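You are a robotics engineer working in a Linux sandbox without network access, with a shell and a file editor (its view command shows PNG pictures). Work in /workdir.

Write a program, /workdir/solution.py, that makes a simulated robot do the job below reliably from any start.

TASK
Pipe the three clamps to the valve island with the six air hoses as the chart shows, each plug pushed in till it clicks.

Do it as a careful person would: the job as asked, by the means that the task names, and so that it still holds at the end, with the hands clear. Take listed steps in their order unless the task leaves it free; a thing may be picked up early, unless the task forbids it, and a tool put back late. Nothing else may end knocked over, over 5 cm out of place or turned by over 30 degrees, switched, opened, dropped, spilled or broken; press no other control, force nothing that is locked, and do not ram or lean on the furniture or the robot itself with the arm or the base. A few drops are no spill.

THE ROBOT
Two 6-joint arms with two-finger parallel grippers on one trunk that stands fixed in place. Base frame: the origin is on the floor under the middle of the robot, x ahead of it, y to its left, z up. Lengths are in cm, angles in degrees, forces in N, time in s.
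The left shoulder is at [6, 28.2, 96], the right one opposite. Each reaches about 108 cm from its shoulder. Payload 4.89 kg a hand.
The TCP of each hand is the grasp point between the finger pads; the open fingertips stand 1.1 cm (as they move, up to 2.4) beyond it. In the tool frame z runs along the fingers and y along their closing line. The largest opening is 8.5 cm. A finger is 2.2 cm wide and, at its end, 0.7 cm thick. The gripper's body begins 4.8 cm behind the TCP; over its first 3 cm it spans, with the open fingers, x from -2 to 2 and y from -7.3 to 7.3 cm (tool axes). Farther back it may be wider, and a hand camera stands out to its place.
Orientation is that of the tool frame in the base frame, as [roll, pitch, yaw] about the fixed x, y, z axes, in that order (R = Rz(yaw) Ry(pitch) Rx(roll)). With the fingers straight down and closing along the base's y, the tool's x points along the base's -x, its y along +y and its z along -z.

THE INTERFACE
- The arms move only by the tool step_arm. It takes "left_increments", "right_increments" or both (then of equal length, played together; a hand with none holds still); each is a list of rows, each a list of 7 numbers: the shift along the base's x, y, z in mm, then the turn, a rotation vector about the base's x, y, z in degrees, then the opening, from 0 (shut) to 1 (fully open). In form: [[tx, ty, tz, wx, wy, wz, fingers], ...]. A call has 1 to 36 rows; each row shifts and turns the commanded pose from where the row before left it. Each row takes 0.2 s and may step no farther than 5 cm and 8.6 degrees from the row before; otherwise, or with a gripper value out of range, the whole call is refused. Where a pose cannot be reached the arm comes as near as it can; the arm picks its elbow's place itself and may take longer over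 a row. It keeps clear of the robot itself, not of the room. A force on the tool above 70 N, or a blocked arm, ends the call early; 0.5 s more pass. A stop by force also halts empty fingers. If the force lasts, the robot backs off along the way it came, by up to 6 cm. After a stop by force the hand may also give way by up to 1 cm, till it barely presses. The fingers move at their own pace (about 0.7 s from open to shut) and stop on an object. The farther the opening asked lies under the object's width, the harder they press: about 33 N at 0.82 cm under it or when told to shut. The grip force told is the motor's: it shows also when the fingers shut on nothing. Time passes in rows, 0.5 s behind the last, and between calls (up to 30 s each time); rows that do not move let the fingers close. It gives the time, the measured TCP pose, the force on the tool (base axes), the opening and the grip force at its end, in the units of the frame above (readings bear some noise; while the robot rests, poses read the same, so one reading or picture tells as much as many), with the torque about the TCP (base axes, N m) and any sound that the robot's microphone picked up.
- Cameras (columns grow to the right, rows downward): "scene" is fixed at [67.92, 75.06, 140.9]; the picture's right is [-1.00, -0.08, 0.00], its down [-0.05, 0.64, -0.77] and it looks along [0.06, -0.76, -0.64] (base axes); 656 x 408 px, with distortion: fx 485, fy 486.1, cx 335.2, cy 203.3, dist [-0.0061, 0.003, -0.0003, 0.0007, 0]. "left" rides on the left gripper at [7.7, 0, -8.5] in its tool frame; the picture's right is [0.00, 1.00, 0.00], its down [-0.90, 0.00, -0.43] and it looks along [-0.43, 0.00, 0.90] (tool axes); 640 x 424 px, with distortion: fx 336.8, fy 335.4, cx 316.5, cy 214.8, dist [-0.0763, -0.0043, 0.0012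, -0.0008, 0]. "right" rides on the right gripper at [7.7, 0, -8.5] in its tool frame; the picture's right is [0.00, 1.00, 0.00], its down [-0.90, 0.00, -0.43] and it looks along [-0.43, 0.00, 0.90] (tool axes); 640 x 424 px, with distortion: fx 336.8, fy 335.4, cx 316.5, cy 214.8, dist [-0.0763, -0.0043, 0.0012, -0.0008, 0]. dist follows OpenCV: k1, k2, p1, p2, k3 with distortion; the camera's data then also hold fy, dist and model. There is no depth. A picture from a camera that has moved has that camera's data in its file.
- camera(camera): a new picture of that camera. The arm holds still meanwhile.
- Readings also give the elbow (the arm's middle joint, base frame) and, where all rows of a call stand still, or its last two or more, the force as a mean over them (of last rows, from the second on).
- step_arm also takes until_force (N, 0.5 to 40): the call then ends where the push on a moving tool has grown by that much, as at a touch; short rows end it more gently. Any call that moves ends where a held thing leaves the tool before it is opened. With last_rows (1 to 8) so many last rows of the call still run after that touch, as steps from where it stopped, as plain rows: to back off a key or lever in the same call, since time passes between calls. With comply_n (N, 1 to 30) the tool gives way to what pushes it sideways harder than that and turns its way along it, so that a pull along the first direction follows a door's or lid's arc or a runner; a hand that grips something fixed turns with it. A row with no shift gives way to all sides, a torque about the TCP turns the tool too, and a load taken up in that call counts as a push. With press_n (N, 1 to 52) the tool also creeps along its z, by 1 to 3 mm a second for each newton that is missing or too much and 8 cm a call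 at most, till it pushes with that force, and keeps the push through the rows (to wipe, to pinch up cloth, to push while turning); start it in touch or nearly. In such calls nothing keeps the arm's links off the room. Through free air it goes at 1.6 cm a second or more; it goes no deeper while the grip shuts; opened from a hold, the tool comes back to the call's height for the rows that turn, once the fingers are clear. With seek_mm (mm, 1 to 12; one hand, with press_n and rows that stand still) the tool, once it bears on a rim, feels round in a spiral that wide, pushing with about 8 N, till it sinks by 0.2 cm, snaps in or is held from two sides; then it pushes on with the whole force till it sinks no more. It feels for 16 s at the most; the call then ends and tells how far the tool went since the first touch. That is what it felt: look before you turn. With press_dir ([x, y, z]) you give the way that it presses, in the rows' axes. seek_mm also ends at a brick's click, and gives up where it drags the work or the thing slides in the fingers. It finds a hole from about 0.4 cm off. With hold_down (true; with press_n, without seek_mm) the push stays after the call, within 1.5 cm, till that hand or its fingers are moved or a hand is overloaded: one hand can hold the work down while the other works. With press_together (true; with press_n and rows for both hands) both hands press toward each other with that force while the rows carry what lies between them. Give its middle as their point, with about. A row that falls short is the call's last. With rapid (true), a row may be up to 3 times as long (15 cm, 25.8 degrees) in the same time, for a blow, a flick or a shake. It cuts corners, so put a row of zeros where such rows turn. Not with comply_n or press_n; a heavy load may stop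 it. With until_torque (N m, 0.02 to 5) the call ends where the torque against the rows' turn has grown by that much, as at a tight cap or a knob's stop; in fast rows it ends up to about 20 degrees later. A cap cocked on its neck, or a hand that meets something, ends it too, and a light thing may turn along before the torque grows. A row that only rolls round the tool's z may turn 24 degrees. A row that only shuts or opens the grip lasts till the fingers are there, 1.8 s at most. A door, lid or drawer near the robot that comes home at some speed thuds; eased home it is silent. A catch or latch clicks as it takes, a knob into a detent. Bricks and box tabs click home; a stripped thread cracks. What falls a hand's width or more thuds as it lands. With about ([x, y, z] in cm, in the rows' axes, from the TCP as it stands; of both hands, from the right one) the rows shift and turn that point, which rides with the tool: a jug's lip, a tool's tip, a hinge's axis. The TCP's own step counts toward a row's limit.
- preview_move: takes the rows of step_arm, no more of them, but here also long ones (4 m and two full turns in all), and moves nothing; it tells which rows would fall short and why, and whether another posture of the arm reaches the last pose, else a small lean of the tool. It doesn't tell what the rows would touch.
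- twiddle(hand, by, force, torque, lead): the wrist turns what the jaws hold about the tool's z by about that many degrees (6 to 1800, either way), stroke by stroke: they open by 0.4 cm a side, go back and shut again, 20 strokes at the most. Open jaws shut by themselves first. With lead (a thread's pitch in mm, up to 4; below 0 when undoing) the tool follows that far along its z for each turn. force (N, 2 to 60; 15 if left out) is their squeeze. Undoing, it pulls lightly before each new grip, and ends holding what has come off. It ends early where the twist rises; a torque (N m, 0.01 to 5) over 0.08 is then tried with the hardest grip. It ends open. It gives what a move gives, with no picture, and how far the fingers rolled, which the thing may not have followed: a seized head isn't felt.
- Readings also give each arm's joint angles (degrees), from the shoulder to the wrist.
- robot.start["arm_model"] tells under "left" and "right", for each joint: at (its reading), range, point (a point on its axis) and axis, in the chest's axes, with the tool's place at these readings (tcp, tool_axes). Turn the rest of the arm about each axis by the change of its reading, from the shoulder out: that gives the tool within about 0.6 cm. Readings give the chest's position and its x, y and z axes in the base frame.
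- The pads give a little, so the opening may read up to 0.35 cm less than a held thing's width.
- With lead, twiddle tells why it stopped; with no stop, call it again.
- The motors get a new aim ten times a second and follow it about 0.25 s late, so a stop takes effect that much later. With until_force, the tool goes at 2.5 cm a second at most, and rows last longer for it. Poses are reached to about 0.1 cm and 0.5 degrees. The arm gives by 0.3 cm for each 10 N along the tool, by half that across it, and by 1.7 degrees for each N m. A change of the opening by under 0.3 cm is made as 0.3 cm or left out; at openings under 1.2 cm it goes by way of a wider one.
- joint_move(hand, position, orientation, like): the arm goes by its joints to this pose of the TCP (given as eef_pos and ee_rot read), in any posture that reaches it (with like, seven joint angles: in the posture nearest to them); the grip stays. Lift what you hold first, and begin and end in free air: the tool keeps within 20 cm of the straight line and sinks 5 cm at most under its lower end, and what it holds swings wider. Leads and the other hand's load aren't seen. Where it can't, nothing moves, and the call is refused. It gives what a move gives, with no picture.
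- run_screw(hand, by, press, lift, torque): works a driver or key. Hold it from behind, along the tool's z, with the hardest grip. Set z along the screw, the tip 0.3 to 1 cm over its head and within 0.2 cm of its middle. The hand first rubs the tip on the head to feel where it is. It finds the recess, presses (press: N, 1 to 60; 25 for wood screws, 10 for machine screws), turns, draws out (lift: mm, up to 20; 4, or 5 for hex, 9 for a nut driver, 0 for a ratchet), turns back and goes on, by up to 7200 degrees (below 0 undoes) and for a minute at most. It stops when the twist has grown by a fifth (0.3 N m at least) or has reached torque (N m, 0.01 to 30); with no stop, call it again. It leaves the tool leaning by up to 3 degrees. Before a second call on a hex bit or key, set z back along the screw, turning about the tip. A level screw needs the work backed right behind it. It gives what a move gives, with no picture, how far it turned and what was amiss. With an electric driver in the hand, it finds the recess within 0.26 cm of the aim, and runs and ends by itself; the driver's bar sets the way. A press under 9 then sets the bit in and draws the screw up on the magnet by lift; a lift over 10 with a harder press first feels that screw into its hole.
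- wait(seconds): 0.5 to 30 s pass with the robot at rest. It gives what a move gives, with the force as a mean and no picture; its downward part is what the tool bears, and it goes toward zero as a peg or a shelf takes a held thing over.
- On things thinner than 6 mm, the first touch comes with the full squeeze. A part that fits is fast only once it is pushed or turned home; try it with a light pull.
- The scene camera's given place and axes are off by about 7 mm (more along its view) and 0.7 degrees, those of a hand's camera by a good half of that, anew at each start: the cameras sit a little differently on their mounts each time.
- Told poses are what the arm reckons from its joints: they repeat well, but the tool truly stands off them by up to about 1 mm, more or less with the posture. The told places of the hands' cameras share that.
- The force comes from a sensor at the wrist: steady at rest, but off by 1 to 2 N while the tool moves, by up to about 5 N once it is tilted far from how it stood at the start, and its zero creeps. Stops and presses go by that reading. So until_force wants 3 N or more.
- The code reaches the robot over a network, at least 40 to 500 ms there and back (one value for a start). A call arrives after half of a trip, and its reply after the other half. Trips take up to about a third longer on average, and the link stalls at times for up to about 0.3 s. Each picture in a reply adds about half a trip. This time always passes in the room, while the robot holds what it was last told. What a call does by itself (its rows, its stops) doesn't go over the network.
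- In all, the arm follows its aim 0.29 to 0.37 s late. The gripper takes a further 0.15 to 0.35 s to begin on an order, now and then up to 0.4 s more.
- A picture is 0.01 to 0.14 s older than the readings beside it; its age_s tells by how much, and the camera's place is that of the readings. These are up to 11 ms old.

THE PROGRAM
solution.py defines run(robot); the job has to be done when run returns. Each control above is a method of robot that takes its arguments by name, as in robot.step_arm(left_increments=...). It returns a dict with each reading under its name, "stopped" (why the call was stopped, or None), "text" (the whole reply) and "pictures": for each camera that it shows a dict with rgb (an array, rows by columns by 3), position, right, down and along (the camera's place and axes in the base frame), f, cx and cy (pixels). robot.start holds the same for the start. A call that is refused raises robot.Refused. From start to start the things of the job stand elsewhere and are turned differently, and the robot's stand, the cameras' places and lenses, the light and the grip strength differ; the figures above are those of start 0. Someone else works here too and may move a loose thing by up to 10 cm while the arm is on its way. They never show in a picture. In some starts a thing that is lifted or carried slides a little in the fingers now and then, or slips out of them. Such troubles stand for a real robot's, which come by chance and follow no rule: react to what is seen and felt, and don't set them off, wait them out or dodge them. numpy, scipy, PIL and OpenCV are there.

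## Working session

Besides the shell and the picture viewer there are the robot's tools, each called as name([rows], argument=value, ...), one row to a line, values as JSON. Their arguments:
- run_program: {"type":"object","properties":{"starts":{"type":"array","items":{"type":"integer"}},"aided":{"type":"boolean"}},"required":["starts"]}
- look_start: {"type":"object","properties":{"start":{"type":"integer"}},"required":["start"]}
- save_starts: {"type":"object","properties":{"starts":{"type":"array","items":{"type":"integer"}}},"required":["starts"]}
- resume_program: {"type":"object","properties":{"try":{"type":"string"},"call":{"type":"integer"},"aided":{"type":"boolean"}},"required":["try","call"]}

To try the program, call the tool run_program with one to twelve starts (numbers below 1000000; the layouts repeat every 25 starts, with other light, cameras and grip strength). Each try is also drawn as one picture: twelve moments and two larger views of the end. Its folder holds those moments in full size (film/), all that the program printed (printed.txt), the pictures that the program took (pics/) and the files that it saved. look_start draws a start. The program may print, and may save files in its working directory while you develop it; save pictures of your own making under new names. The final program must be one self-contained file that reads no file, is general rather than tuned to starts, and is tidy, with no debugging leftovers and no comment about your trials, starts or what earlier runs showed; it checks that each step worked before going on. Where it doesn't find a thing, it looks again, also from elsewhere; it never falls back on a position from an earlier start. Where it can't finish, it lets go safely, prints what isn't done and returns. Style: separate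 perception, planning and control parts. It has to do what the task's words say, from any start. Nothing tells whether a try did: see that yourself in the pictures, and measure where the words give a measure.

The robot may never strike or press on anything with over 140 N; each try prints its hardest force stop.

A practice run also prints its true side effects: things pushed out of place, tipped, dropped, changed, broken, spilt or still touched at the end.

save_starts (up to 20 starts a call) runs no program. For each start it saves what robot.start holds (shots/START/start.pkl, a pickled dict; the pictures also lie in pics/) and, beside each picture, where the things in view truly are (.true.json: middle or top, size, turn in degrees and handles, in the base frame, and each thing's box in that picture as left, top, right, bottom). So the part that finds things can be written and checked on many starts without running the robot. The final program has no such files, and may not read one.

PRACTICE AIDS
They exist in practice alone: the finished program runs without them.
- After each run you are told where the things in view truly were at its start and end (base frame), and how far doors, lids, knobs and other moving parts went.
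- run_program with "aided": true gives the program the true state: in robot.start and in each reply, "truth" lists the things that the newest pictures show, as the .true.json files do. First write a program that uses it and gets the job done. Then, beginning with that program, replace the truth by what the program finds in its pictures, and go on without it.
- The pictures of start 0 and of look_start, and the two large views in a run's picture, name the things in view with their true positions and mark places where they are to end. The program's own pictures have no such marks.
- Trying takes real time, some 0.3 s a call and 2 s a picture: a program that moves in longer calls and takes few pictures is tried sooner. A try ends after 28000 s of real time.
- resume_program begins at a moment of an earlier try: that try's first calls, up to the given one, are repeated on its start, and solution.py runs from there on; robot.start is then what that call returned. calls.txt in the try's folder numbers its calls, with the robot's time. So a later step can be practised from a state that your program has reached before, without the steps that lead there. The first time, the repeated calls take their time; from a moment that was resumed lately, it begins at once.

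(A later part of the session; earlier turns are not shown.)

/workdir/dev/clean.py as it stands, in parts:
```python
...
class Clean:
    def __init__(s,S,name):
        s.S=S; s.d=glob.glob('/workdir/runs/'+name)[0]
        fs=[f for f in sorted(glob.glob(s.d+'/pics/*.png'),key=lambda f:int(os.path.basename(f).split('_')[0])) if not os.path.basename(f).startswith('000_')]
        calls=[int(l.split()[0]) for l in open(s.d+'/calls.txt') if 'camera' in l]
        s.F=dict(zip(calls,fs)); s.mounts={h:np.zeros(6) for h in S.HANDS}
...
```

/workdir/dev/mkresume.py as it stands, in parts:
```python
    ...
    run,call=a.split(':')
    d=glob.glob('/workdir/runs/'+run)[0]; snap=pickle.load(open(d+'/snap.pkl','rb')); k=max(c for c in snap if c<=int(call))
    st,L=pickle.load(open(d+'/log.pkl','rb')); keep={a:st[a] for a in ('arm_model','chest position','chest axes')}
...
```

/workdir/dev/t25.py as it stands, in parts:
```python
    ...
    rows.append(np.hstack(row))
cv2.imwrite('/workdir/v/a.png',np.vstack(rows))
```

```bash
cd /workdir; python3 dev/brief.py '039_*' | cut -c1-220
```

```text
===== 039_start179  chart ok bench 73.99 real 1217 cpu 38 calls 255
#20 7 r(-11.1,-16.0,h-29) 7 c0.50 l15 o2.5 z2.70 SLIDE-3.4/1.0 BACK3.8 held p-0 s0.92 -0.07,0.09,-0.01 ok0.3 held p-0 s0.96 -0.07,-0.02,-0.01 room0.38 SNAP 
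#40 8 r(-15.7,-20.2,h-84) 11 c0.00 r15 o2.7 z2.75 BACK1.7 held p0 s0.92 0.06,0.08,0.00 room0.70 SNAP 
#57 3 b(-3.5,-19.5,h-10) 6 c0.00 r15 o2.7 z2.75 BACK1.5 held p-0 s0.92 -0.11,0.07,-0.01 room0.40 SNAP 
#74 0 b(-3.2,-24.0,h-38) 10 c0.03 r15 o2.7 z2.75 GUARD !! a blue plug has slipped out of the fingers 
#85 0 b(-2.2,-24.1,h-40) 10 nogrip nogrip nogrip haul0.35 HAUL@(-8,-20)by(-4,6) r0 o1.3 z2.45 
#97 0 b(-1.7,-19.4,h-23) 10 c0.25 r25 o2.7 z2.79 BACK1.5 held p-0 s0.92 0.00,0.08,-0.01 room1.15 SNAP .3.9.4.0
#178 6 r(-8.7,16.8,h14) 5 c0.51 l0 o2.5 z2.50 SLIDE-3.4/1.0 BACK3.0 held p-1 s0.92 0.01,-0.04,-0.02 ok0.5 held p-0 s0.96 0.05,-0.00,-0.01 room0.52 SNAP 
#198 11 r(-2.7,21.6,h14) 1 c0.00 l15 o2.7 z2.75 BACK1.5 held p-0 s0.92 -0.09,-0.03,-0.01 room0.51 SNAP 
#215 2 b(-14.8,-1.9,h-11) 8 c0.36 r0 o2.5 z2.50 SLIDE3.4/1.0 held p-1 s0.88 -0.13,0.11,-0.03 ok0.7 held p-0 s0.96 -0.13,0.07,-0.01 room0.74 SNAP 
#234 1 b(-13.1,1.8,h75) 2 c0.43 l0 o2.5 z2.50 SLIDE-3.4/1.0 BACK3.2 held p-1 s1.00 0.11,-0.11,-0.03 ok0.4 held p0 s1.00 0.02,-0.03,-0.01 room0.50 SNAP 
#254 seats !! DONE n12 -0.15..-0.07 
===== 039_start180  chart ok bench 73.90 real 1046 cpu 29 calls 226
.9.3.5.1.8.2
#119 10 r(-7.6,-16.3,h-8) 7 c0.18 r15 o2.7 z2.75 BACK0.9 held p-0 s0.96 0.07,0.15,-0.00 room1.17 SNAP .11.6
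#168 5 b(-6.7,-28.7,h-45) 10 c1.61 haul1.14 r15 o2.7 z2.75 held p-0 s1.00 -0.84,0.08,-0.08 room-0.13 
#182 seats n10 -0.17..0.62 
#182 5 PRESS 10 r15 o2.6 z6.01 SNAP .4.0
#225 seats !! DONE n12 -0.13..-0.01 
===== 039_start181  chart ok bench 73.98 real 1094 cpu 31 calls 236
.8.2.7.11
#87 9 r(-8.3,10.2,h-7) 3 c0.36 l0 o2.5 z2.50 SLIDE3.4/1.0 held p-1 s0.83 0.00,0.10,-0.02 ok1.0 held p1 s0.75 0.03,0.12,0.01 room1.02 SNAP .9.6.10
#154 10 r(-10.7,21.1,h-28) 5 c0.00 r15 o2.7 z2.75 GUARD !! a red plug has slipped out of the fingers 
#165 10 r(-11.1,20.0,h-36) 5 c0.37 r0 o2.5 z2.50 SLIDE3.4/1.0 held p-0 s0.88 0.01,0.09,-0.01 ok0.9 held p-1 s0.92 -0.04,0.08,-0.02 room0.93 SNAP 
#184 11 r(-3.6,25.4,h36) 1 c0.00 l15 o2.7 z2.75 held p3 s0.75 0.34,0.14,0.08 room0.87 seek[1.06,0.05,-0.25] NOSNAP SNAP .4.0
#235 seats !! DONE n12 -0.12..-0.07 
===== 039_start182  chart ok bench 73.91 real 1176 cpu 35 calls 255
.5.1
#52 0 b(-5.7,-1.8,h11) 2 c0.00 l15 o2.7 z2.75 GUARD !! a blue plug has slipped out of the fingers 
#63 0 b(-5.2,-1.6,h10) 2 c0.49 l0 o2.5 z2.50 SLIDE-4.9/1.0 held p-0 s0.75 -0.05,0.03,-0.01 ok0.3 held p0 s0.88 0.01,0.02,-0.00 room0.41 SNAP .8.7.11
#130 11 r(-12.8,5.2,h-5) 3 c2.02 haul0.41 HAUL@(-18,6)by(-7,0) l0 o1.3 z2.45 
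#142 11 r(-17.3,6.7,h11) 3 c0.47 l0 o2.5 z2.50 SLIDE-4.9/1.0 BACK1.6 held p-0 s0.83 -0.01,0.06,-0.01 ok0.6 held p-0 s0.88 -0.01,0.00,-0.01 room0.57 SNAP 
#162 8 r(-14.1,-1.2,h-65) 9 c3.70 haul0.91 HAUL@(-19,7)by(-5,5) l0 o1.3 z2.45 .9.4.0.6.10
#254 seats !! DONE n12 -0.11..-0.04 
===== 039_start183  chart ok bench 74.02 real 1127 cpu 32 calls 225
.9.3.5.1.4.0
#116 3 b(-10.2,-9.7,h-35) 2 c0.46 r0 o2.5 z2.50 SLIDE3.4/1.0 held p2 s0.79 -0.09,-0.02,0.04 ok0.8 held p1 s0.75 -0.05,-0.00,0.04 room0.85 seek[1.08,-0.01,-0.03] SNAP .8
#152 2 b(-21.6,-17.9,h10) 6 c0.51 r0 o2.5 z2.50 SLIDE3.4/1.0 held p-1 s0.92 -0.01,-0.02,-0.03 ok1.0 held p-0 s0.96 -0.03,0.04,-0.02 room0.95 SNAP .10
#187 8 r(-10.9,-13.5,h-4) 7 c0.14 r15 o2.7 z2.75 BACK2.0 held p0 s1.00 -0.09,0.02,-0.01 room1.04 SNAP 
#204 9 r(-9.2,-19.6,h-40) 11 c1.25 haul1.93 r0 o2.5 z2.50 SLIDE-5.6/1.0 BACK4.3 held p-0 s0.88 0.00,-0.02,-0.00 ok0.6 held p-0 s0.75 0.03,0.00,-0.01 room0.66 SNAP 
#224 seats !! DONE n12 -0.18..-0.11 
===== 039_start184  chart ok bench 73.96 real 1151 cpu 30 calls 254
.8
#36 2 b(-7.9,-1.2,h37) 2 c0.05 l15 o2.7 z2.75 BACK1.1 held p-0 s0.96 -0.08,-0.14,-0.02 room1.00 SNAP .7.11.3.9
#117 11 r(-11.4,13.0,h-8) 5 c0.00 l15 o2.7 z2.75 BACK0.8 held p0 s0.96 -0.03,-0.13,-0.01 room0.58 SNAP .1
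#150 1 b(-11.9,26.9,h0) 4 c0.00 l15 o2.7 z2.75 held p2 s0.96 0.11,-0.12,0.05 room0.71 seek[1.06,-0.06,-0.08] SNAP .0
#183 3 b(2.9,-32.6,h-7) 6 nogrip nogrip nogrip haul1.50 HAUL@(-3,-32)by(-7,-0) r0 o1.3 z2.45 
#195 3 b(-3.2,-32.1,h1) 6 c1.04 r25 o2.7 z2.79 GUARD !! a blue plug has slipped out of the fingers 
#206 3 b(-2.8,-31.9,h5) 6 c3.00 haul0.94 HAUL@(-8,-32)by(-7,-2) r0 o1.3 z2.45 
#218 3 b(-8.8,-33.3,h12) 6 c0.39 r0 o2.5 z2.50 SLIDE-2.6/1.6 held p-0 s1.00 0.03,0.01,-0.01 ok0.5 held p-0 s0.79 0.07,0.03,0.00 room0.58 SNAP .10
#253 seats !! DONE n12 -0.15..-0.06 
===== 039_start185  chart ok bench 73.93 real 1107 cpu 31 calls 228
.11.7.3
#71 6 r(-13.5,-0.2,h-18) 9 c0.54 r0 o2.5 z2.50 SLIDE-3.4/1.0 BACK3.5 held p-2 s0.92 0.96,-0.21,0.17 REGRIP1.5 held p-1 s0.96 0.25,0.12,-0.00 room1.00 SNAP .8
#110 4 b(-3.1,3.3,h20) 2 c0.00 l15 o2.7 z2.75 BACK1.5 held p0 s0.88 -0.02,0.13,-0.00 room0.67 SNAP .4.0.1.5
#191 1 b(-15.6,-21.5,h-2) 6 c0.49 l0 o2.5 z2.50 SLIDE-3.4/1.0 BACK3.8 held p-0 s0.96 -0.03,0.10,-0.01 ok0.4 held p-0 s0.88 -0.06,0.12,-0.01 room0.40 SNAP .10
#227 seats !! DONE n12 -0.15..-0.07 
===== 039_start186  chart ok bench 73.95 real 1040 cpu 27 calls 221
#23 8 r(-12.7,10.5,h13) 3 c0.45 l0 o2.5 z2.50 SLIDE3.4/1.0 held p-1 s0.96 -0.18,0.01,-0.03 ok0.8 held p-0 s1.00 -0.13,0.07,-0.02 room0.81 SNAP .9.5.1.4.0.2
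#138 0 b(-3.6,-14.1,h-57) 8 c0.10 r15 o2.2 z2.75 BACK1.0 held p-20 s0.75 0.04,0.08,-0.04 room1.12 seek[0.88,0.02,0.27] SNAP .7.11.6
#204 4 b(-7.4,-28.8,h-47) 10 c0.40 r15 o2.7 z2.75 held p1 s1.00 -0.35,0.06,-0.03 room0.34 SNAP 
#220 seats !! DONE n12 -0.16..-0.05 
===== 039_start187  chart ok bench 73.91 real 1144 cpu 29 calls 238
.3.9.5.1.8
#100 0 b(-2.7,-2.2,h3) 2 c0.00 l15 o2.7 z2.75 BACK1.5 held p0 s0.96 -0.14,0.09,-0.02 room0.52 SNAP .7.11.6.10
#181 5 b(3.5,33.0,h12) 4 nogrip nogrip nogrip haul0.38 HAUL@(-3,31)by(-7,-2) l0 o1.3 z2.45 
#193 5 b(-2.7,31.2,h10) 4 c1.57 haul0.33 HAUL@(-8,30)by(-6,-3) l0 o1.3 z2.45 .4.0
#237 seats !! DONE n12 -0.13..-0.07 
===== 039_start188  chart ok bench 73.94 real 1243 cpu 34 calls 241
.9.3.4.0
#84 9 r(-6.1,9.5,h6) 5 c4.98 haul0.79 HAUL@(-20,9)by(-4,14) r0 o1.3 z2.45 
#96 9 r(-11.2,17.7,h-29) 5 c0.65 l0 o2.5 z2.50 SLIDE4.9/0.0 held p-2 s0.88 -0.78,0.54,-0.16 REGRIP0.0 held p-0 s0.96 -0.51,0.10,-0.03 room0.21 SNAP 
#118 10 r(-2.7,23.8,h22) 1 c0.25 l25 o2.7 z2.79 BACK1.5 held p0 s0.92 -0.07,0.10,-0.02 room1.08 SNAP 
#135 4 b(-11.3,-8.2,h-6) 8 c0.39 r0 o2.5 z2.50 SLIDE3.4/1.0 held p-0 s0.83 -0.06,0.16,-0.01 ok0.9 held p0 s0.83 -0.06,0.16,-0.01 room0.91 SNAP .2.6.10
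#202 8 r(-16.3,-13.1,h-40) 11 c0.63 r0 o2.5 z2.50 SLIDE4.9/0.0 held p-0 s0.79 -0.04,0.09,-0.01 ok0.8 GUARD UNHOOK held p-0 s0.79 -0.07,0.17,-0.01 room0.87 seek[0.8,0.03,0.06] SNAP 
#224 11 r(-11.3,4.3,h60) 7 c1.14 r15 o2.7 z2.75 held p-0 s0.96 -0.11,0.12,-0.02 room0.50 SNAP 
#240 seats !! DONE n12 -0.09..-0.04 
===== 039_start189  chart ok bench 74.01 real 1262 cpu 32 calls 248
#23 10 r(-7.6,7.4,h-26) 9 c0.39 r0 o2.5 z2.50 SLIDE3.4/1.0 held p1 s0.92 0.07,0.09,0.03 ok1.0 held p1 s0.88 0.00,0.05,0.03 room0.96 seek[0.65,0.01,0.03] NOSNAP NOSNAP NOCLICK 
#43 seats n1 0.46..0.46 
#43 10 PRESS 9 r15 o2.6 z6.01 SNAP 
#54 9 r(-11.4,-20.8,h-98) 3 raised 0.3 c0.05 l15 o2.7 z3.02 BACK1.7 held p-2 s0.79 0.22,0.01,-0.02 room1.16 seek[0.71,0.03,0.3] NOSNAP SNAP .4.0.5.1
#138 0 b(-12.6,-4.9,h-2) 2 c0.40 l0 o2.5 z2.50 SLIDE3.4/1.0 held p-0 s0.92 -0.10,0.04,-0.02 ok0.8 held p0 s0.92 -0.07,0.04,-0.01 room0.81 SNAP 
#157 2 b(-4.6,-4.1,h-32) 8 c0.00 r15 o2.7 z2.75 held p1 s0.96 -0.28,0.05,0.01 room0.35 NOSNAP SNAP SNAG 
#177 1 b(-8.8,-26.0,h-39) 6 c0.45 r0 o2.5 z2.50 SLIDE3.4/1.0 held p-0 s1.00 -0.46,0.53,-0.04 ok0.3 held p1 s0.96 -0.50,0.02,-0.20 room0.49 SNAP .10.7
#228 6 r(-13.7,-19.3,h-52) 11 c0.73 r0 o2.5 z2.50 SLIDE4.9/0.0 held p-0 s0.75 0.05,0.06,-0.01 ok1.0 held p-0 s0.88 0.06,0.03,-0.01 room1.05 SNAP 
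#247 seats !! DONE n12 -0.15..-0.06 
===== 039_start190  chart ok bench 73.92 real 1194 cpu 31 calls 243
#23 2 b(-16.0,16.1,h-7) 0 c1.75 haul1.77 l0 o2.5 z2.50 SLIDE4.9/0.0 held p-0 s0.92 -0.02,0.01,-0.01 ok0.9 held p0 s1.00 -0.02,0.07,-0.01 room0.91 SNAP 
#42 0 b(-10.8,12.5,h-46) 4 c0.94 l0 o2.5 z2.50 SLIDE-3.4/1.0 BACK4.9 held p0 s0.96 -0.07,0.04,-0.01 ok0.4 held p0 s0.88 -0.02,0.06,-0.01 room0.43 SNAP 
#62 10 r(-11.6,9.7,h-58) 5 c0.86 l0 o2.5 z2.50 SLIDE4.9/0.0 held p0 s0.83 -0.05,0.06,-0.00 ok1.0 held p-0 s0.96 -0.00,0.02,-0.01 room1.03 SNAP 
#81 11 r(-2.6,18.0,h20) 1 c0.00 l15 o2.7 z2.75 BACK1.5 held p-0 s0.92 0.01,0.05,-0.00 room0.64 SNAP .8
#114 4 b(-3.7,-4.8,h11) 2 c0.00 l15 o2.7 z2.75 BACK1.5 held p0 s0.96 -0.10,0.03,-0.01 room0.50 SNAP .7.11
#163 6 r(-10.4,3.9,h-10) 3 c0.14 l15 o2.7 z2.75 BACK1.8 held p-0 s0.79 0.04,0.02,0.01 room0.53 SNAP SNAG .9
#198 3 b(-1.8,-30.2,h-37) 6 nogrip nogrip nogrip haul1.86 HAUL@(-20,-21)by(-4,8) r0 o1.3 z2.45 .6.10
#242 seats !! DONE n12 -0.14..-0.08 
```

```bash
cd /workdir && cat > dev/ends.py <<'E'
# ends.py GLOB : the last seat-check pictures (both hands) of each run, for a look at the finished piping
import sys,glob,os,cv2,numpy as np
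ims=[]
for d in sorted(sum((glob.glob('/workdir/runs/'+a) for a in sys.argv[1:]),[])):
    fs=sorted(glob.glob(d+'/pics/*.png'),key=lambda f:int(os.path.basename(f).split('_')[0]))
    im=np.hstack([cv2.imread(f)[::-1,::-1][130:,:][:, s] for f,s in zip(fs[-2:],(np.s_[100:560],np.s_[80:540]))])
    im=cv2.resize(im,None,fx=0.7,fy=0.7,interpolation=cv2.INTER_AREA)
    cv2.putText(im,d.split('start')[1],(5,im.shape[0]-8),0,0.6,(0,255,0),2); ims.append(im)
while len(ims)%3: ims.append(ims[0]*0)
cv2.imwrite('/workdir/v/a.png',np.vstack([np.hstack(ims[i:i+3]) for i in range(0,len(ims),3)]))
E
python3 dev/ends.py '039_*'
```

```text
(no output)
```

View /workdir/v/a.png

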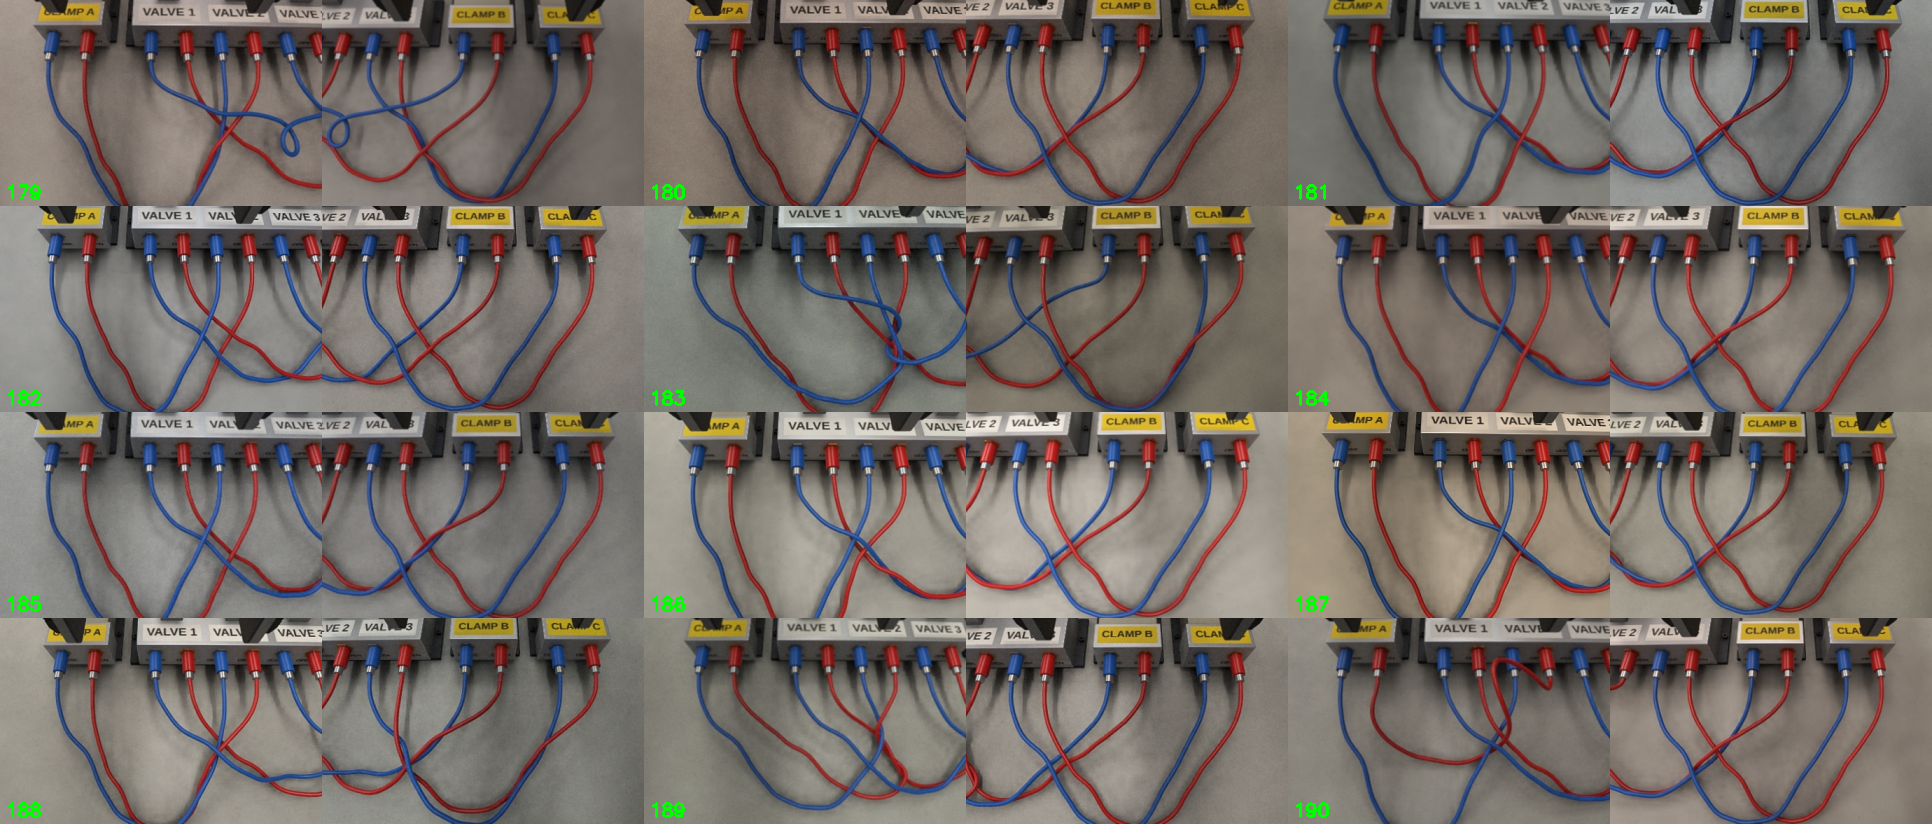

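run_program(starts=[191,192,193,194,195,196,197,198,199,204,207,213])

```text
start 191: the program ran to its end; ended at 676 s after 277 calls; force stops 0; side effects: none; picture: runs/040_start191/film.png
truly, at the start (base frame, cm): blue air hose middle [62.8, 27.1, 74.3]; blue hose plug middle [75.0, 24.0, 74.7], turned -115.0 degrees; blue hose plug middle [73.0, 19.6, 74.7], turned -115.0 degrees; red air hose middle [71.7, 4.1, 74.3]; red hose plug middle [79.9, 13.2, 74.7], turned -58.0 degrees; red hose plug middle [83.4, 9.4, 74.7], turned -53.0 degrees; red air hose middle [71.0, -5.0, 74.7]; red hose plug middle [82.7, -1.0, 74.7], turned 113.0 degrees; red hose plug middle [82.5, -6.3, 74.8], turned 77.0 degrees; blue air hose middle [69.6, -10.3, 74.3]; blue hose plug middle [82.1, -8.5, 74.7], turned -93.0 degrees; blue hose plug middle [81.8, -13.3, 74.7], turned -93.0 degrees; red air hose middle [70.7, -30.8, 74.6]; red hose plug middle [77.8, -20.6, 74.8], turned -48.0 degrees; red hose plug middle [81.5, -24.0, 74.8], turned -49.0 degrees; blue air hose middle [73.9, -29.0, 74.3]
truly, at the end (base frame, cm): blue air hose middle [76.2, 12.8, 76.3]; blue hose plug middle [87.6, 22.6, 78.0], turned -90.0 degrees; blue hose plug middle [87.6, 3.0, 78.0], turned -90.0 degrees; red air hose middle [76.2, 8.7, 76.0]; red hose plug middle [87.6, 18.4, 78.0], turned -90.0 degrees; red hose plug middle [87.5, -1.0, 78.0], turned -90.0 degrees; red air hose middle [78.7, -7.6, 76.9]; red hose plug middle [87.5, -20.6, 78.0], turned 90.0 degrees; red hose plug middle [87.5, 6.9, 78.0], turned 92.0 degrees; blue air hose middle [77.9, -3.3, 76.1]; blue hose plug middle [87.6, 11.0, 78.0], turned -90.0 degrees; blue hose plug middle [87.5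, -16.4, 78.0], turned -90.0 degrees; red air hose middle [76.8, -19.6, 76.6]; red hose plug middle [87.5, -31.6, 78.0], turned 90.0 degrees; red hose plug middle [87.5, -9.0, 78.0], turned 90.0 degrees; blue air hose middle [76.4, -16.9, 76.6]
PRINT Looking again: something lies under the fingers | PRINT Looking again: a hose holds a red plug back | PRINT All six hoses are fitted as the chart shows. | real 1346 cpu 39 calls 277

start 192: the program ran to its end; ended at 614 s after 251 calls; force stops 0; side effects: none; picture: runs/040_start192/film.png
truly, at the start (base frame, cm): blue air hose middle [70.7, 29.2, 74.3]; blue hose plug middle [82.6, 33.2, 74.7], turned -82.0 degrees; blue hose plug middle [83.3, 28.4, 74.7], turned -81.0 degrees; red air hose middle [64.2, 19.5, 74.3]; red hose plug middle [76.3, 15.7, 74.7], turned -119.0 degrees; red hose plug middle [73.7, 11.7, 74.7], turned -119.0 degrees; red air hose middle [68.8, 8.7, 74.3]; red hose plug middle [81.5, 8.7, 74.7], turned -104.0 degrees; red hose plug middle [80.3, 4.1, 74.7], turned -104.0 degrees; blue air hose middle [70.9, -7.8, 74.3]; blue hose plug middle [83.2, -5.5, 74.7], turned -91.0 degrees; blue hose plug middle [83.2, -10.3, 74.7], turned -91.0 degrees; red air hose middle [64.2, -19.6, 74.5]; red hose plug middle [75.5, -13.7, 74.8], turned -72.0 degrees; red hose plug middle [76.6, -18.3, 74.9], turned -74.0 degrees; blue air hose middle [72.7, -18.6, 74.4]
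truly, at the end (base frame, cm): blue air hose middle [76.2, 17.8, 76.2]; blue hose plug middle [87.6, 27.6, 78.0], turned -90.0 degrees; blue hose plug middle [87.6, 8.0, 78.0], turned -90.0 degrees; red air hose middle [76.2, 13.8, 76.0]; red hose plug middle [87.6, 23.4, 78.0], turned -90.0 degrees; red hose plug middle [87.5, 4.0, 78.0], turned -90.0 degrees; red air hose middle [77.7, -1.8, 75.9]; red hose plug middle [87.5, 12.0, 78.0], turned -89.0 degrees; red hose plug middle [87.5, -15.6, 78.0], turned -91.0 degrees; blue air hose middle [77.6, 1.9, 76.3]; blue hose plug middle [87.6, 16.0, 78.0], turned -90.0 degrees; blue hose plug middle [87.5, -11.4, 78.0], turned -90.0 degrees; red air hose middle [77.1, -14.0, 76.4]; red hose plug middle [87.5, -4.0, 78.0], turned -90.0 degrees; red hose plug middle [87.5, -26.6, 78.0], turned -90.0 degrees; blue air hose middle [76.9, -11.5, 76.4]
PRINT All six hoses are fitted as the chart shows. | real 1186 cpu 33 calls 251

start 193: the program ran to its end; ended at 662 s after 247 calls; force stops 0; side effects: none; picture: runs/040_start193/film.png
truly, at the start (base frame, cm): blue air hose middle [64.4, 38.7, 74.3]; blue hose plug middle [76.0, 33.9, 74.7], turned -124.0 degrees; blue hose plug middle [73.4, 29.9, 74.7], turned -124.0 degrees; red air hose middle [67.2, 20.1, 74.3]; red hose plug middle [79.6, 21.6, 74.7], turned -94.0 degrees; red hose plug middle [79.3, 16.9, 74.7], turned -94.0 degrees; red air hose middle [60.0, 7.2, 74.5]; red hose plug middle [71.6, 11.6, 74.7], turned -78.0 degrees; red hose plug middle [72.0, 9.4, 74.7], turned -69.0 degrees; blue air hose middle [59.4, 0.2, 74.5]; blue hose plug middle [71.4, 1.9, 74.7], turned -94.0 degrees; blue hose plug middle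 [72.1, -2.3, 74.7], turned -93.0 degrees; red air hose middle [65.3, -15.5, 74.3]; red hose plug middle [77.2, -11.7, 74.7], turned -84.0 degrees; red hose plug middle [77.8, -16.5, 74.7], turned -84.0 degrees; blue air hose middle [70.8, -27.6, 74.3]
truly, at the end (base frame, cm): blue air hose middle [71.2, 22.6, 76.2]; blue hose plug middle [82.6, 32.6, 78.0], turned -90.0 degrees; blue hose plug middle [82.5, 13.0, 78.0], turned -90.0 degrees; red air hose middle [71.2, 18.8, 75.9]; red hose plug middle [82.6, 28.4, 78.0], turned -90.0 degrees; red hose plug middle [82.5, 9.0, 78.0], turned -90.0 degrees; red air hose middle [72.6, 3.1, 76.4]; red hose plug middle [82.6, 17.0, 78.0], turned -90.0 degrees; red hose plug middle [82.5, -10.6, 78.0], turned -90.0 degrees; blue air hose middle [72.5, 7.2, 76.2]; blue hose plug middle [82.5, 20.9, 78.0], turned -88.0 degrees; blue hose plug middle [82.5, -6.4, 78.0], turned -92.0 degrees; red air hose middle [71.9, -9.4, 76.3]; red hose plug middle [82.5, 1.0, 78.0], turned -90.0 degrees; red hose plug middle [82.5, -21.6, 78.0], turned -90.0 degrees; blue air hose middle [71.6, -6.8, 76.1]
PRINT All six hoses are fitted as the chart shows. | real 1200 cpu 32 calls 247

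start 194: the program ran to its end; ended at 704 s after 284 calls; force stops 0; side effects: none; picture: runs/040_start194/film.png
truly, at the start (base frame, cm): blue air hose middle [66.1, 22.4, 74.3]; blue hose plug middle [74.8, 31.5, 74.7], turned -55.0 degrees; blue hose plug middle [77.6, 27.5, 74.7], turned -55.0 degrees; red air hose middle [55.3, 10.9, 74.3]; red hose plug middle [67.6, 13.8, 74.7], turned -88.0 degrees; red hose plug middle [67.7, 9.0, 74.7], turned -88.0 degrees; red air hose middle [54.8, -4.0, 74.3]; red hose plug middle [66.2, 1.3, 74.7], turned -76.0 degrees; red hose plug middle [67.4, -3.3, 74.7], turned -76.0 degrees; blue air hose middle [52.7, -16.0, 74.5]; blue hose plug middle [64.3, -10.1, 74.7], turned -73.0 degrees; blue hose plug middle [64.6, -14.8, 74.8], turned -68.0 degrees; red air hose middle [62.7, -19.8, 74.3]; red hose plug middle [75.0, -17.6, 74.7], turned -90.0 degrees; red hose plug middle [75.0, -22.3, 74.7], turned -91.0 degrees; blue air hose middle [54.9, -28.5, 74.3]
truly, at the end (base frame, cm): blue air hose middle [66.2, 12.7, 76.2]; blue hose plug middle [77.6, 22.6, 78.0], turned -90.0 degrees; blue hose plug middle [77.5, 3.0, 78.0], turned -90.0 degrees; red air hose middle [66.2, 8.7, 76.1]; red hose plug middle [77.6, 18.4, 78.0], turned -90.0 degrees; red hose plug middle [77.5, -1.0, 78.0], turned -90.0 degrees; red air hose middle [67.7, -6.3, 76.2]; red hose plug middle [77.6, 7.0, 78.0], turned -90.0 degrees; red hose plug middle [77.5, -20.6, 78.0], turned -92.0 degrees; blue air hose middle [67.6, -3.6, 76.4]; blue hose plug middle [77.5, 11.0, 78.0], turned -89.0 degrees; blue hose plug middle [77.5, -16.4, 78.0], turned -90.0 degrees; red air hose middle [66.8, -19.7, 76.0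]; red hose plug middle [77.5, -9.0, 78.0], turned -90.0 degrees; red hose plug middle [77.5, -31.6, 78.0], turned -90.0 degrees; blue air hose middle [67.0, -17.7, 76.3]
PRINT All six hoses are fitted as the chart shows. | real 1276 cpu 38 calls 284

start 195: the program ran to its end; ended at 548 s after 219 calls; force stops 0; side effects: none; picture: runs/040_start195/film.png
truly, at the start (base frame, cm): blue air hose middle [61.8, 37.5, 74.3]; blue hose plug middle [74.3, 38.4, 74.7], turned -97.0 degrees; blue hose plug middle [73.7, 33.6, 74.7], turned -97.0 degrees; red air hose middle [63.6, 25.3, 74.3]; red hose plug middle [76.0, 23.4, 74.7], turned -110.0 degrees; red hose plug middle [74.4, 18.9, 74.7], turned -110.0 degrees; red air hose middle [60.1, 14.4, 74.3]; red hose plug middle [71.9, 10.2, 74.7], turned -121.0 degrees; red hose plug middle [69.5, 6.1, 74.7], turned -121.0 degrees; blue air hose middle [64.3, 3.1, 74.3]; blue hose plug middle [77.1, 3.7, 74.7], turned -106.0 degrees; blue hose plug middle [75.8, -1.0, 74.7], turned -106.0 degrees; red air hose middle [65.9, -15.1, 74.3]; red hose plug middle [76.9, -9.2, 74.7], turned -72.0 degrees; red hose plug middle [78.5, -13.6, 74.7], turned -75.0 degrees; blue air hose middle [61.3, -24.1, 74.5]
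truly, at the end (base frame, cm): blue air hose middle [71.2, 22.6, 76.3]; blue hose plug middle [82.6, 32.6, 78.0], turned -90.0 degrees; blue hose plug middle [82.6, 13.0, 78.0], turned -90.0 degrees; red air hose middle [71.2, 19.0, 75.9]; red hose plug middle [82.6, 28.4, 78.0], turned -90.0 degrees; red hose plug middle [82.5, 9.0, 78.0], turned -91.0 degrees; red air hose middle [72.6, 3.4, 76.4]; red hose plug middle [82.6, 17.0, 78.0], turned -90.0 degrees; red hose plug middle [82.5, -10.6, 78.0], turned -90.0 degrees; blue air hose middle [72.6, 6.8, 76.1]; blue hose plug middle [82.6, 21.0, 78.0], turned -90.0 degrees; blue hose plug middle [82.5, -6.4, 78.0], turned -90.0 degrees; red air hose middle [71.6, -10.2, 76.0]; red hose plug middle [82.5, 1.0, 78.0], turned -89.0 degrees; red hose plug middle [82.5, -21.6, 78.0], turned -90.0 degrees; blue air hose middle [75.6, -6.2, 77.7]
PRINT All six hoses are fitted as the chart shows. | real 1014 cpu 26 calls 219

start 196: the program ran to its end; ended at 630 s after 247 calls; force stops 0; side effects: none; picture: runs/040_start196/film.png
truly, at the start (base frame, cm): blue air hose middle [71.3, 19.9, 74.3]; blue hose plug middle [82.2, 26.2, 74.7], turned -71.0 degrees; blue hose plug middle [83.7, 21.6, 74.7], turned -71.0 degrees; red air hose middle [65.5, -2.2, 74.6]; red hose plug middle [74.3, 7.0, 74.7], turned -54.0 degrees; red hose plug middle [76.8, 3.0, 74.7], turned -55.0 degrees; red air hose middle [72.6, 4.0, 74.9]; red hose plug middle [83.8, -0.9, 74.7], turned -121.0 degrees; red hose plug middle [81.3, -5.0, 74.7], turned -121.0 degrees; blue air hose middle [66.4, -5.2, 74.6]; blue hose plug middle [78.0, -10.7, 74.8], turned -126.0 degrees; blue hose plug middle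 [74.5, -14.5, 74.7], turned -128.0 degrees; red air hose middle [67.2, -28.8, 74.3]; red hose plug middle [79.0, -24.3, 74.7], turned -80.0 degrees; red hose plug middle [79.8, -29.1, 74.7], turned -80.0 degrees; blue air hose middle [60.1, -40.2, 74.3]
truly, at the end (base frame, cm): blue air hose middle [76.2, 7.2, 76.4]; blue hose plug middle [87.6, 17.6, 78.0], turned -90.0 degrees; blue hose plug middle [87.5, -2.0, 78.0], turned -90.0 degrees; red air hose middle [76.8, 4.9, 76.2]; red hose plug middle [87.6, 13.4, 78.0], turned -90.0 degrees; red hose plug middle [87.5, -6.0, 78.0], turned -91.0 degrees; red air hose middle [77.9, -10.1, 76.3]; red hose plug middle [87.5, 2.0, 78.0], turned -89.0 degrees; red hose plug middle [87.5, -25.6, 78.0], turned -91.0 degrees; blue air hose middle [77.8, -7.8, 76.4]; blue hose plug middle [87.5, 5.9, 78.0], turned -89.0 degrees; blue hose plug middle [87.5, -21.4, 78.0], turned -90.0 degrees; red air hose middle [76.7, -24.7, 75.9]; red hose plug middle [87.5, -14.0, 78.0], turned -90.0 degrees; red hose plug middle [87.5, -36.6, 78.0], turned -90.0 degrees; blue air hose middle [76.5, -21.0, 76.3]
PRINT Looking again: the fingers missed a blue plug and closed to 0.00 | PRINT All six hoses are fitted as the chart shows. | real 1253 cpu 30 calls 247

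start 197: the program ran to its end; ended at 598 s after 228 calls; force stops 0; side effects: none; picture: runs/040_start197/film.png
truly, at the start (base frame, cm): blue air hose middle [66.4, 37.0, 74.3]; blue hose plug middle [78.6, 33.9, 74.7], turned -115.0 degrees; blue hose plug middle [76.5, 29.6, 74.7], turned -115.0 degrees; red air hose middle [66.1, 18.5, 74.3]; red hose plug middle [78.6, 17.5, 74.7], turned -105.0 degrees; red hose plug middle [77.4, 12.9, 74.7], turned -105.0 degrees; red air hose middle [65.4, -0.9, 74.9]; red hose plug middle [75.3, 6.7, 74.7], turned -63.0 degrees; red hose plug middle [77.4, 2.4, 74.7], turned -63.0 degrees; blue air hose middle [58.3, -0.2, 74.3]; blue hose plug middle [70.6, -2.6, 74.7], turned -112.0 degrees; blue hose plug middle [68.8, -7.1, 74.7], turned -112.0 degrees; red air hose middle [65.6, -14.8, 74.3]; red hose plug middle [78.2, -15.3, 74.7], turned -104.0 degrees; red hose plug middle [77.1, -20.0, 74.7], turned -104.0 degrees; blue air hose middle [54.9, -27.0, 74.3]
truly, at the end (base frame, cm): blue air hose middle [71.2, 17.8, 76.1]; blue hose plug middle [82.5, 27.6, 78.0], turned -90.0 degrees; blue hose plug middle [82.5, 8.0, 78.0], turned -90.0 degrees; red air hose middle [71.3, 14.6, 76.1]; red hose plug middle [82.5, 23.4, 78.0], turned -90.0 degrees; red hose plug middle [82.5, 4.0, 78.0], turned -91.0 degrees; red air hose middle [72.7, -0.8, 76.6]; red hose plug middle [82.5, 12.0, 78.0], turned -89.0 degrees; red hose plug middle [82.5, -15.6, 78.0], turned -91.0 degrees; blue air hose middle [72.7, 1.6, 76.3]; blue hose plug middle [82.5, 16.0, 78.0], turned -89.0 degrees; blue hose plug middle [82.6, -11.4, 78.0], turned -90.0 degrees; red air hose middle [71.7, -14.9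, 76.1]; red hose plug middle [82.5, -4.0, 78.0], turned -90.0 degrees; red hose plug middle [82.6, -26.6, 78.0], turned -90.0 degrees; blue air hose middle [71.5, -10.9, 76.6]
PRINT All six hoses are fitted as the chart shows. | real 1123 cpu 30 calls 228

start 198: the program ran to its end; ended at 594 s after 242 calls; force stops 0; side effects: none; picture: runs/040_start198/film.png
truly, at the start (base frame, cm): blue air hose middle [65.0, 37.3, 74.3]; blue hose plug middle [77.2, 40.4, 74.7], turned -86.0 degrees; blue hose plug middle [77.5, 35.6, 74.7], turned -87.0 degrees; red air hose middle [63.6, 19.3, 74.3]; red hose plug middle [71.5, 27.9, 74.7], turned -57.0 degrees; red hose plug middle [73.7, 27.4, 74.7], turned -43.0 degrees; red air hose middle [66.0, 15.7, 74.6]; red hose plug middle [78.5, 14.5, 74.7], turned -101.0 degrees; red hose plug middle [77.8, 12.6, 74.7], turned -96.0 degrees; blue air hose middle [65.0, -2.0, 74.3]; blue hose plug middle [74.9, 5.7, 74.7], turned -63.0 degrees; blue hose plug middle [77.2, 1.5, 74.7], turned -64.0 degrees; red air hose middle [66.6, -15.3, 74.3]; red hose plug middle [74.7, -5.9, 74.7], turned -54.0 degrees; red hose plug middle [78.3, -10.2, 74.7], turned -59.0 degrees; blue air hose middle [60.3, -17.6, 74.7]
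truly, at the end (base frame, cm): blue air hose middle [71.5, 26.2, 76.4]; blue hose plug middle [82.6, 37.6, 78.0], turned -90.0 degrees; blue hose plug middle [82.5, 18.0, 78.0], turned -90.0 degrees; red air hose middle [71.2, 24.1, 76.1]; red hose plug middle [82.6, 33.4, 78.0], turned -90.0 degrees; red hose plug middle [82.5, 14.0, 78.0], turned -90.0 degrees; red air hose middle [72.8, 8.7, 76.2]; red hose plug middle [82.6, 22.0, 78.0], turned -90.0 degrees; red hose plug middle [82.5, -5.6, 78.0], turned -91.0 degrees; blue air hose middle [72.6, 11.4, 76.2]; blue hose plug middle [82.6, 26.0, 78.0], turned -89.0 degrees; blue hose plug middle [82.5, -1.4, 78.0], turned -90.0 degrees; red air hose middle [71.7, -5.8, 76.1]; red hose plug middle [82.5, 6.0, 78.0], turned -90.0 degrees; red hose plug middle [82.5, -16.6, 78.0], turned -90.0 degrees; blue air hose middle [75.8, -1.1, 77.8]
PRINT Looking again: a red plug did not go in | PRINT All six hoses are fitted as the chart shows. | real 1185 cpu 30 calls 242

start 199: the program ran to its end; ended at 685 s after 281 calls; force stops 0; side effects: none; picture: runs/040_start199/film.png
truly, at the start (base frame, cm): blue air hose middle [59.0, 30.3, 74.3]; blue hose plug middle [69.5, 37.3, 74.7], turned -70.0 degrees; blue hose plug middle [71.3, 32.8, 74.8], turned -67.0 degrees; red air hose middle [67.5, 28.8, 74.4]; red hose plug middle [79.6, 25.2, 74.7], turned -117.0 degrees; red hose plug middle [77.4, 21.2, 74.7], turned -118.0 degrees; red air hose middle [65.2, 15.6, 74.3]; red hose plug middle [77.8, 16.8, 74.7], turned -96.0 degrees; red hose plug middle [77.3, 12.0, 74.7], turned -96.0 degrees; blue air hose middle [59.9, -0.9, 74.4]; blue hose plug middle [72.4, 0.1, 74.7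], turned -95.0 degrees; blue hose plug middle [72.0, -3.8, 74.7], turned -95.0 degrees; red air hose middle [50.1, -3.6, 74.1]; red hose plug middle [62.5, -1.6, 74.7], turned -91.0 degrees; red hose plug middle [62.3, -6.3, 74.7], turned -92.0 degrees; blue air hose middle [65.2, -23.4, 74.3]
truly, at the end (base frame, cm): blue air hose middle [71.2, 22.9, 76.1]; blue hose plug middle [82.6, 32.6, 78.0], turned -90.0 degrees; blue hose plug middle [82.5, 13.0, 78.0], turned -90.0 degrees; red air hose middle [71.3, 19.4, 76.3]; red hose plug middle [82.5, 28.4, 78.0], turned -90.0 degrees; red hose plug middle [82.6, 9.0, 78.0], turned -90.0 degrees; red air hose middle [72.9, 4.5, 76.4]; red hose plug middle [82.6, 17.0, 78.0], turned -90.0 degrees; red hose plug middle [82.5, -10.6, 78.0], turned -91.0 degrees; blue air hose middle [72.6, 6.8, 76.2]; blue hose plug middle [82.5, 21.0, 78.0], turned -89.0 degrees; blue hose plug middle [82.5, -6.4, 78.0], turned -91.0 degrees; red air hose middle [71.6, -10.1, 76.1]; red hose plug middle [82.5, 1.0, 78.0], turned -90.0 degrees; red hose plug middle [82.5, -21.6, 78.0], turned -90.0 degrees; blue air hose middle [71.7, -5.8, 76.3]
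PRINT Looking again: the fingers missed a blue plug and closed to 0.56 | PRINT Looking again: the fingers missed a blue plug and closed to 0.60 | PRINT All six hoses are fitted as the chart shows. | real 1378 cpu 38 calls 281

start 204: the program ran to its end; ended at 598 s after 245 calls; force stops 0; side effects: none; picture: runs/040_start204/film.png
truly, at the start (base frame, cm): blue air hose middle [67.8, 35.2, 74.3]; blue hose plug middle [80.3, 36.7, 74.7], turned -94.0 degrees; blue hose plug middle [79.9, 31.9, 74.7], turned -94.0 degrees; red air hose middle [67.9, 20.8, 74.5]; red hose plug middle [80.1, 24.2, 74.7], turned -84.0 degrees; red hose plug middle [80.4, 19.0, 74.8], turned -90.0 degrees; red air hose middle [72.8, 18.1, 74.4]; red hose plug middle [84.3, 13.2, 74.7], turned -125.0 degrees; red hose plug middle [81.8, 9.1, 74.7], turned -122.0 degrees; blue air hose middle [62.4, -0.8, 74.5]; blue hose plug middle [73.3, 5.0, 74.7], turned -73.0 degrees; blue hose plug middle [74.9, 0.9, 74.8], turned -74.0 degrees; red air hose middle [65.9, -5.5, 74.4]; red hose plug middle [77.7, -10.7, 74.7], turned -121.0 degrees; red hose plug middle [74.0, -14.8, 74.8], turned -127.0 degrees; blue air hose middle [72.4, -13.7, 74.3]
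truly, at the end (base frame, cm): blue air hose middle [76.2, 21.8, 76.3]; blue hose plug middle [87.6, 32.6, 78.0], turned -90.0 degrees; blue hose plug middle [87.6, 13.0, 78.0], turned -90.0 degrees; red air hose middle [76.3, 19.6, 76.2]; red hose plug middle [87.6, 28.4, 78.0], turned -90.0 degrees; red hose plug middle [87.6, 9.0, 78.0], turned -90.0 degrees; red air hose middle [77.5, 3.3, 76.4]; red hose plug middle [87.5, 16.9, 78.0], turned -88.0 degrees; red hose plug middle [87.5, -10.6, 78.0], turned -91.0 degrees; blue air hose middle [79.8, 7.2, 77.9]; blue hose plug middle [87.6, 21.0, 78.0], turned 90.0 degrees; blue hose plug middle [87.5, -6.4, 78.0], turned 90.0 degrees; red air hose middle [76.6, -9.3, 76.3]; red hose plug middle [87.5, 1.0, 78.0], turned -90.0 degrees; red hose plug middle [87.5, -21.6, 78.0], turned -92.0 degrees; blue air hose middle [76.8, -7.0, 76.2]
PRINT All six hoses are fitted as the chart shows. | real 1218 cpu 33 calls 245

start 207: the program ran to its end; ended at 624 s after 241 calls; force stops 0; side effects: none; picture: runs/040_start207/film.png
truly, at the start (base frame, cm): blue air hose middle [64.3, 43.7, 74.3]; blue hose plug middle [76.7, 41.8, 74.7], turned -110.0 degrees; blue hose plug middle [75.1, 37.3, 74.7], turned -110.0 degrees; red air hose middle [62.1, 25.9, 74.3]; red hose plug middle [74.3, 29.1, 74.7], turned -87.0 degrees; red hose plug middle [74.6, 24.3, 74.7], turned -87.0 degrees; red air hose middle [58.6, 14.1, 74.3]; red hose plug middle [71.1, 15.6, 74.7], turned -94.0 degrees; red hose plug middle [70.8, 10.9, 74.7], turned -94.0 degrees; blue air hose middle [66.7, 4.0, 74.3]; blue hose plug middle [78.3, 8.8, 74.7], turned -79.0 degrees; blue hose plug middle [79.3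, 4.0, 74.7], turned -79.0 degrees; red air hose middle [61.7, -4.7, 74.3]; red hose plug middle [74.2, -3.5, 74.7], turned -96.0 degrees; red hose plug middle [73.7, -8.3, 74.7], turned -96.0 degrees; blue air hose middle [50.2, -15.2, 74.1]
truly, at the end (base frame, cm): blue air hose middle [71.2, 27.7, 76.3]; blue hose plug middle [82.6, 37.6, 78.0], turned -90.0 degrees; blue hose plug middle [82.6, 18.0, 78.0], turned -90.0 degrees; red air hose middle [71.2, 23.7, 75.9]; red hose plug middle [82.6, 33.4, 78.0], turned -90.0 degrees; red hose plug middle [82.6, 14.0, 78.0], turned -90.0 degrees; red air hose middle [72.6, 8.2, 76.4]; red hose plug middle [82.6, 22.0, 78.0], turned -90.0 degrees; red hose plug middle [82.5, -5.6, 78.0], turned -90.0 degrees; blue air hose middle [72.6, 12.3, 76.1]; blue hose plug middle [82.6, 26.0, 78.0], turned -90.0 degrees; blue hose plug middle [82.5, -1.4, 78.0], turned -90.0 degrees; red air hose middle [71.7, -5.2, 76.0]; red hose plug middle [82.6, 6.0, 78.0], turned -90.0 degrees; red hose plug middle [82.5, -16.6, 78.0], turned -90.0 degrees; blue air hose middle [71.5, -1.1, 76.3]
PRINT All six hoses are fitted as the chart shows. | real 1153 cpu 31 calls 241

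start 213: the program ran to its end; ended at 644 s after 247 calls; force stops 0; side effects: none; picture: runs/040_start213/film.png
truly, at the start (base frame, cm): blue air hose middle [63.7, 15.7, 74.5]; blue hose plug middle [71.9, 25.8, 74.8], turned -50.0 degrees; blue hose plug middle [75.6, 20.1, 74.8], turned -59.0 degrees; red air hose middle [65.9, 13.1, 74.6]; red hose plug middle [78.8, 12.6, 74.7], turned -103.0 degrees; red hose plug middle [76.8, 7.1, 74.7], turned -107.0 degrees; red air hose middle [63.4, 3.1, 74.3]; red hose plug middle [75.8, 1.0, 74.7], turned -111.0 degrees; red hose plug middle [74.1, -3.5, 74.7], turned -111.0 degrees; blue air hose middle [61.0, -9.7, 75.5]; blue hose plug middle [72.8, -7.9, 74.8], turned -96.0 degrees; blue hose plug middle [72.3, -12.7, 74.7], turned -96.0 degrees; red air hose middle [50.2, -14.9, 74.1]; red hose plug middle [62.3, -11.2, 74.8], turned -84.0 degrees; red hose plug middle [62.6, -16.2, 74.7], turned -85.0 degrees; blue air hose middle [65.7, -25.8, 74.3]
truly, at the end (base frame, cm): blue air hose middle [71.2, 12.0, 76.3]; blue hose plug middle [82.5, 22.6, 78.0], turned -90.0 degrees; blue hose plug middle [82.5, 3.0, 78.0], turned -90.0 degrees; red air hose middle [71.4, 9.7, 76.3]; red hose plug middle [82.6, 18.4, 78.0], turned -90.0 degrees; red hose plug middle [82.6, -1.0, 78.0], turned -90.0 degrees; red air hose middle [72.7, -6.3, 76.9]; red hose plug middle [82.5, 7.0, 78.0], turned -90.0 degrees; red hose plug middle [82.5, -20.6, 78.0], turned -91.0 degrees; blue air hose middle [72.8, -3.4, 76.8]; blue hose plug middle [82.5, 11.0, 78.0], turned -90.0 degrees; blue hose plug middle [82.5, -16.4, 78.0], turned -90.0 degrees; red air hose middle [71.9, -18.8,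 76.8]; red hose plug middle [82.5, -9.0, 78.0], turned -90.0 degrees; red hose plug middle [82.5, -31.6, 78.0], turned -90.0 degrees; blue air hose middle [71.5, -16.8, 77.4]
PRINT All six hoses are fitted as the chart shows. | real 1258 cpu 34 calls 247
```

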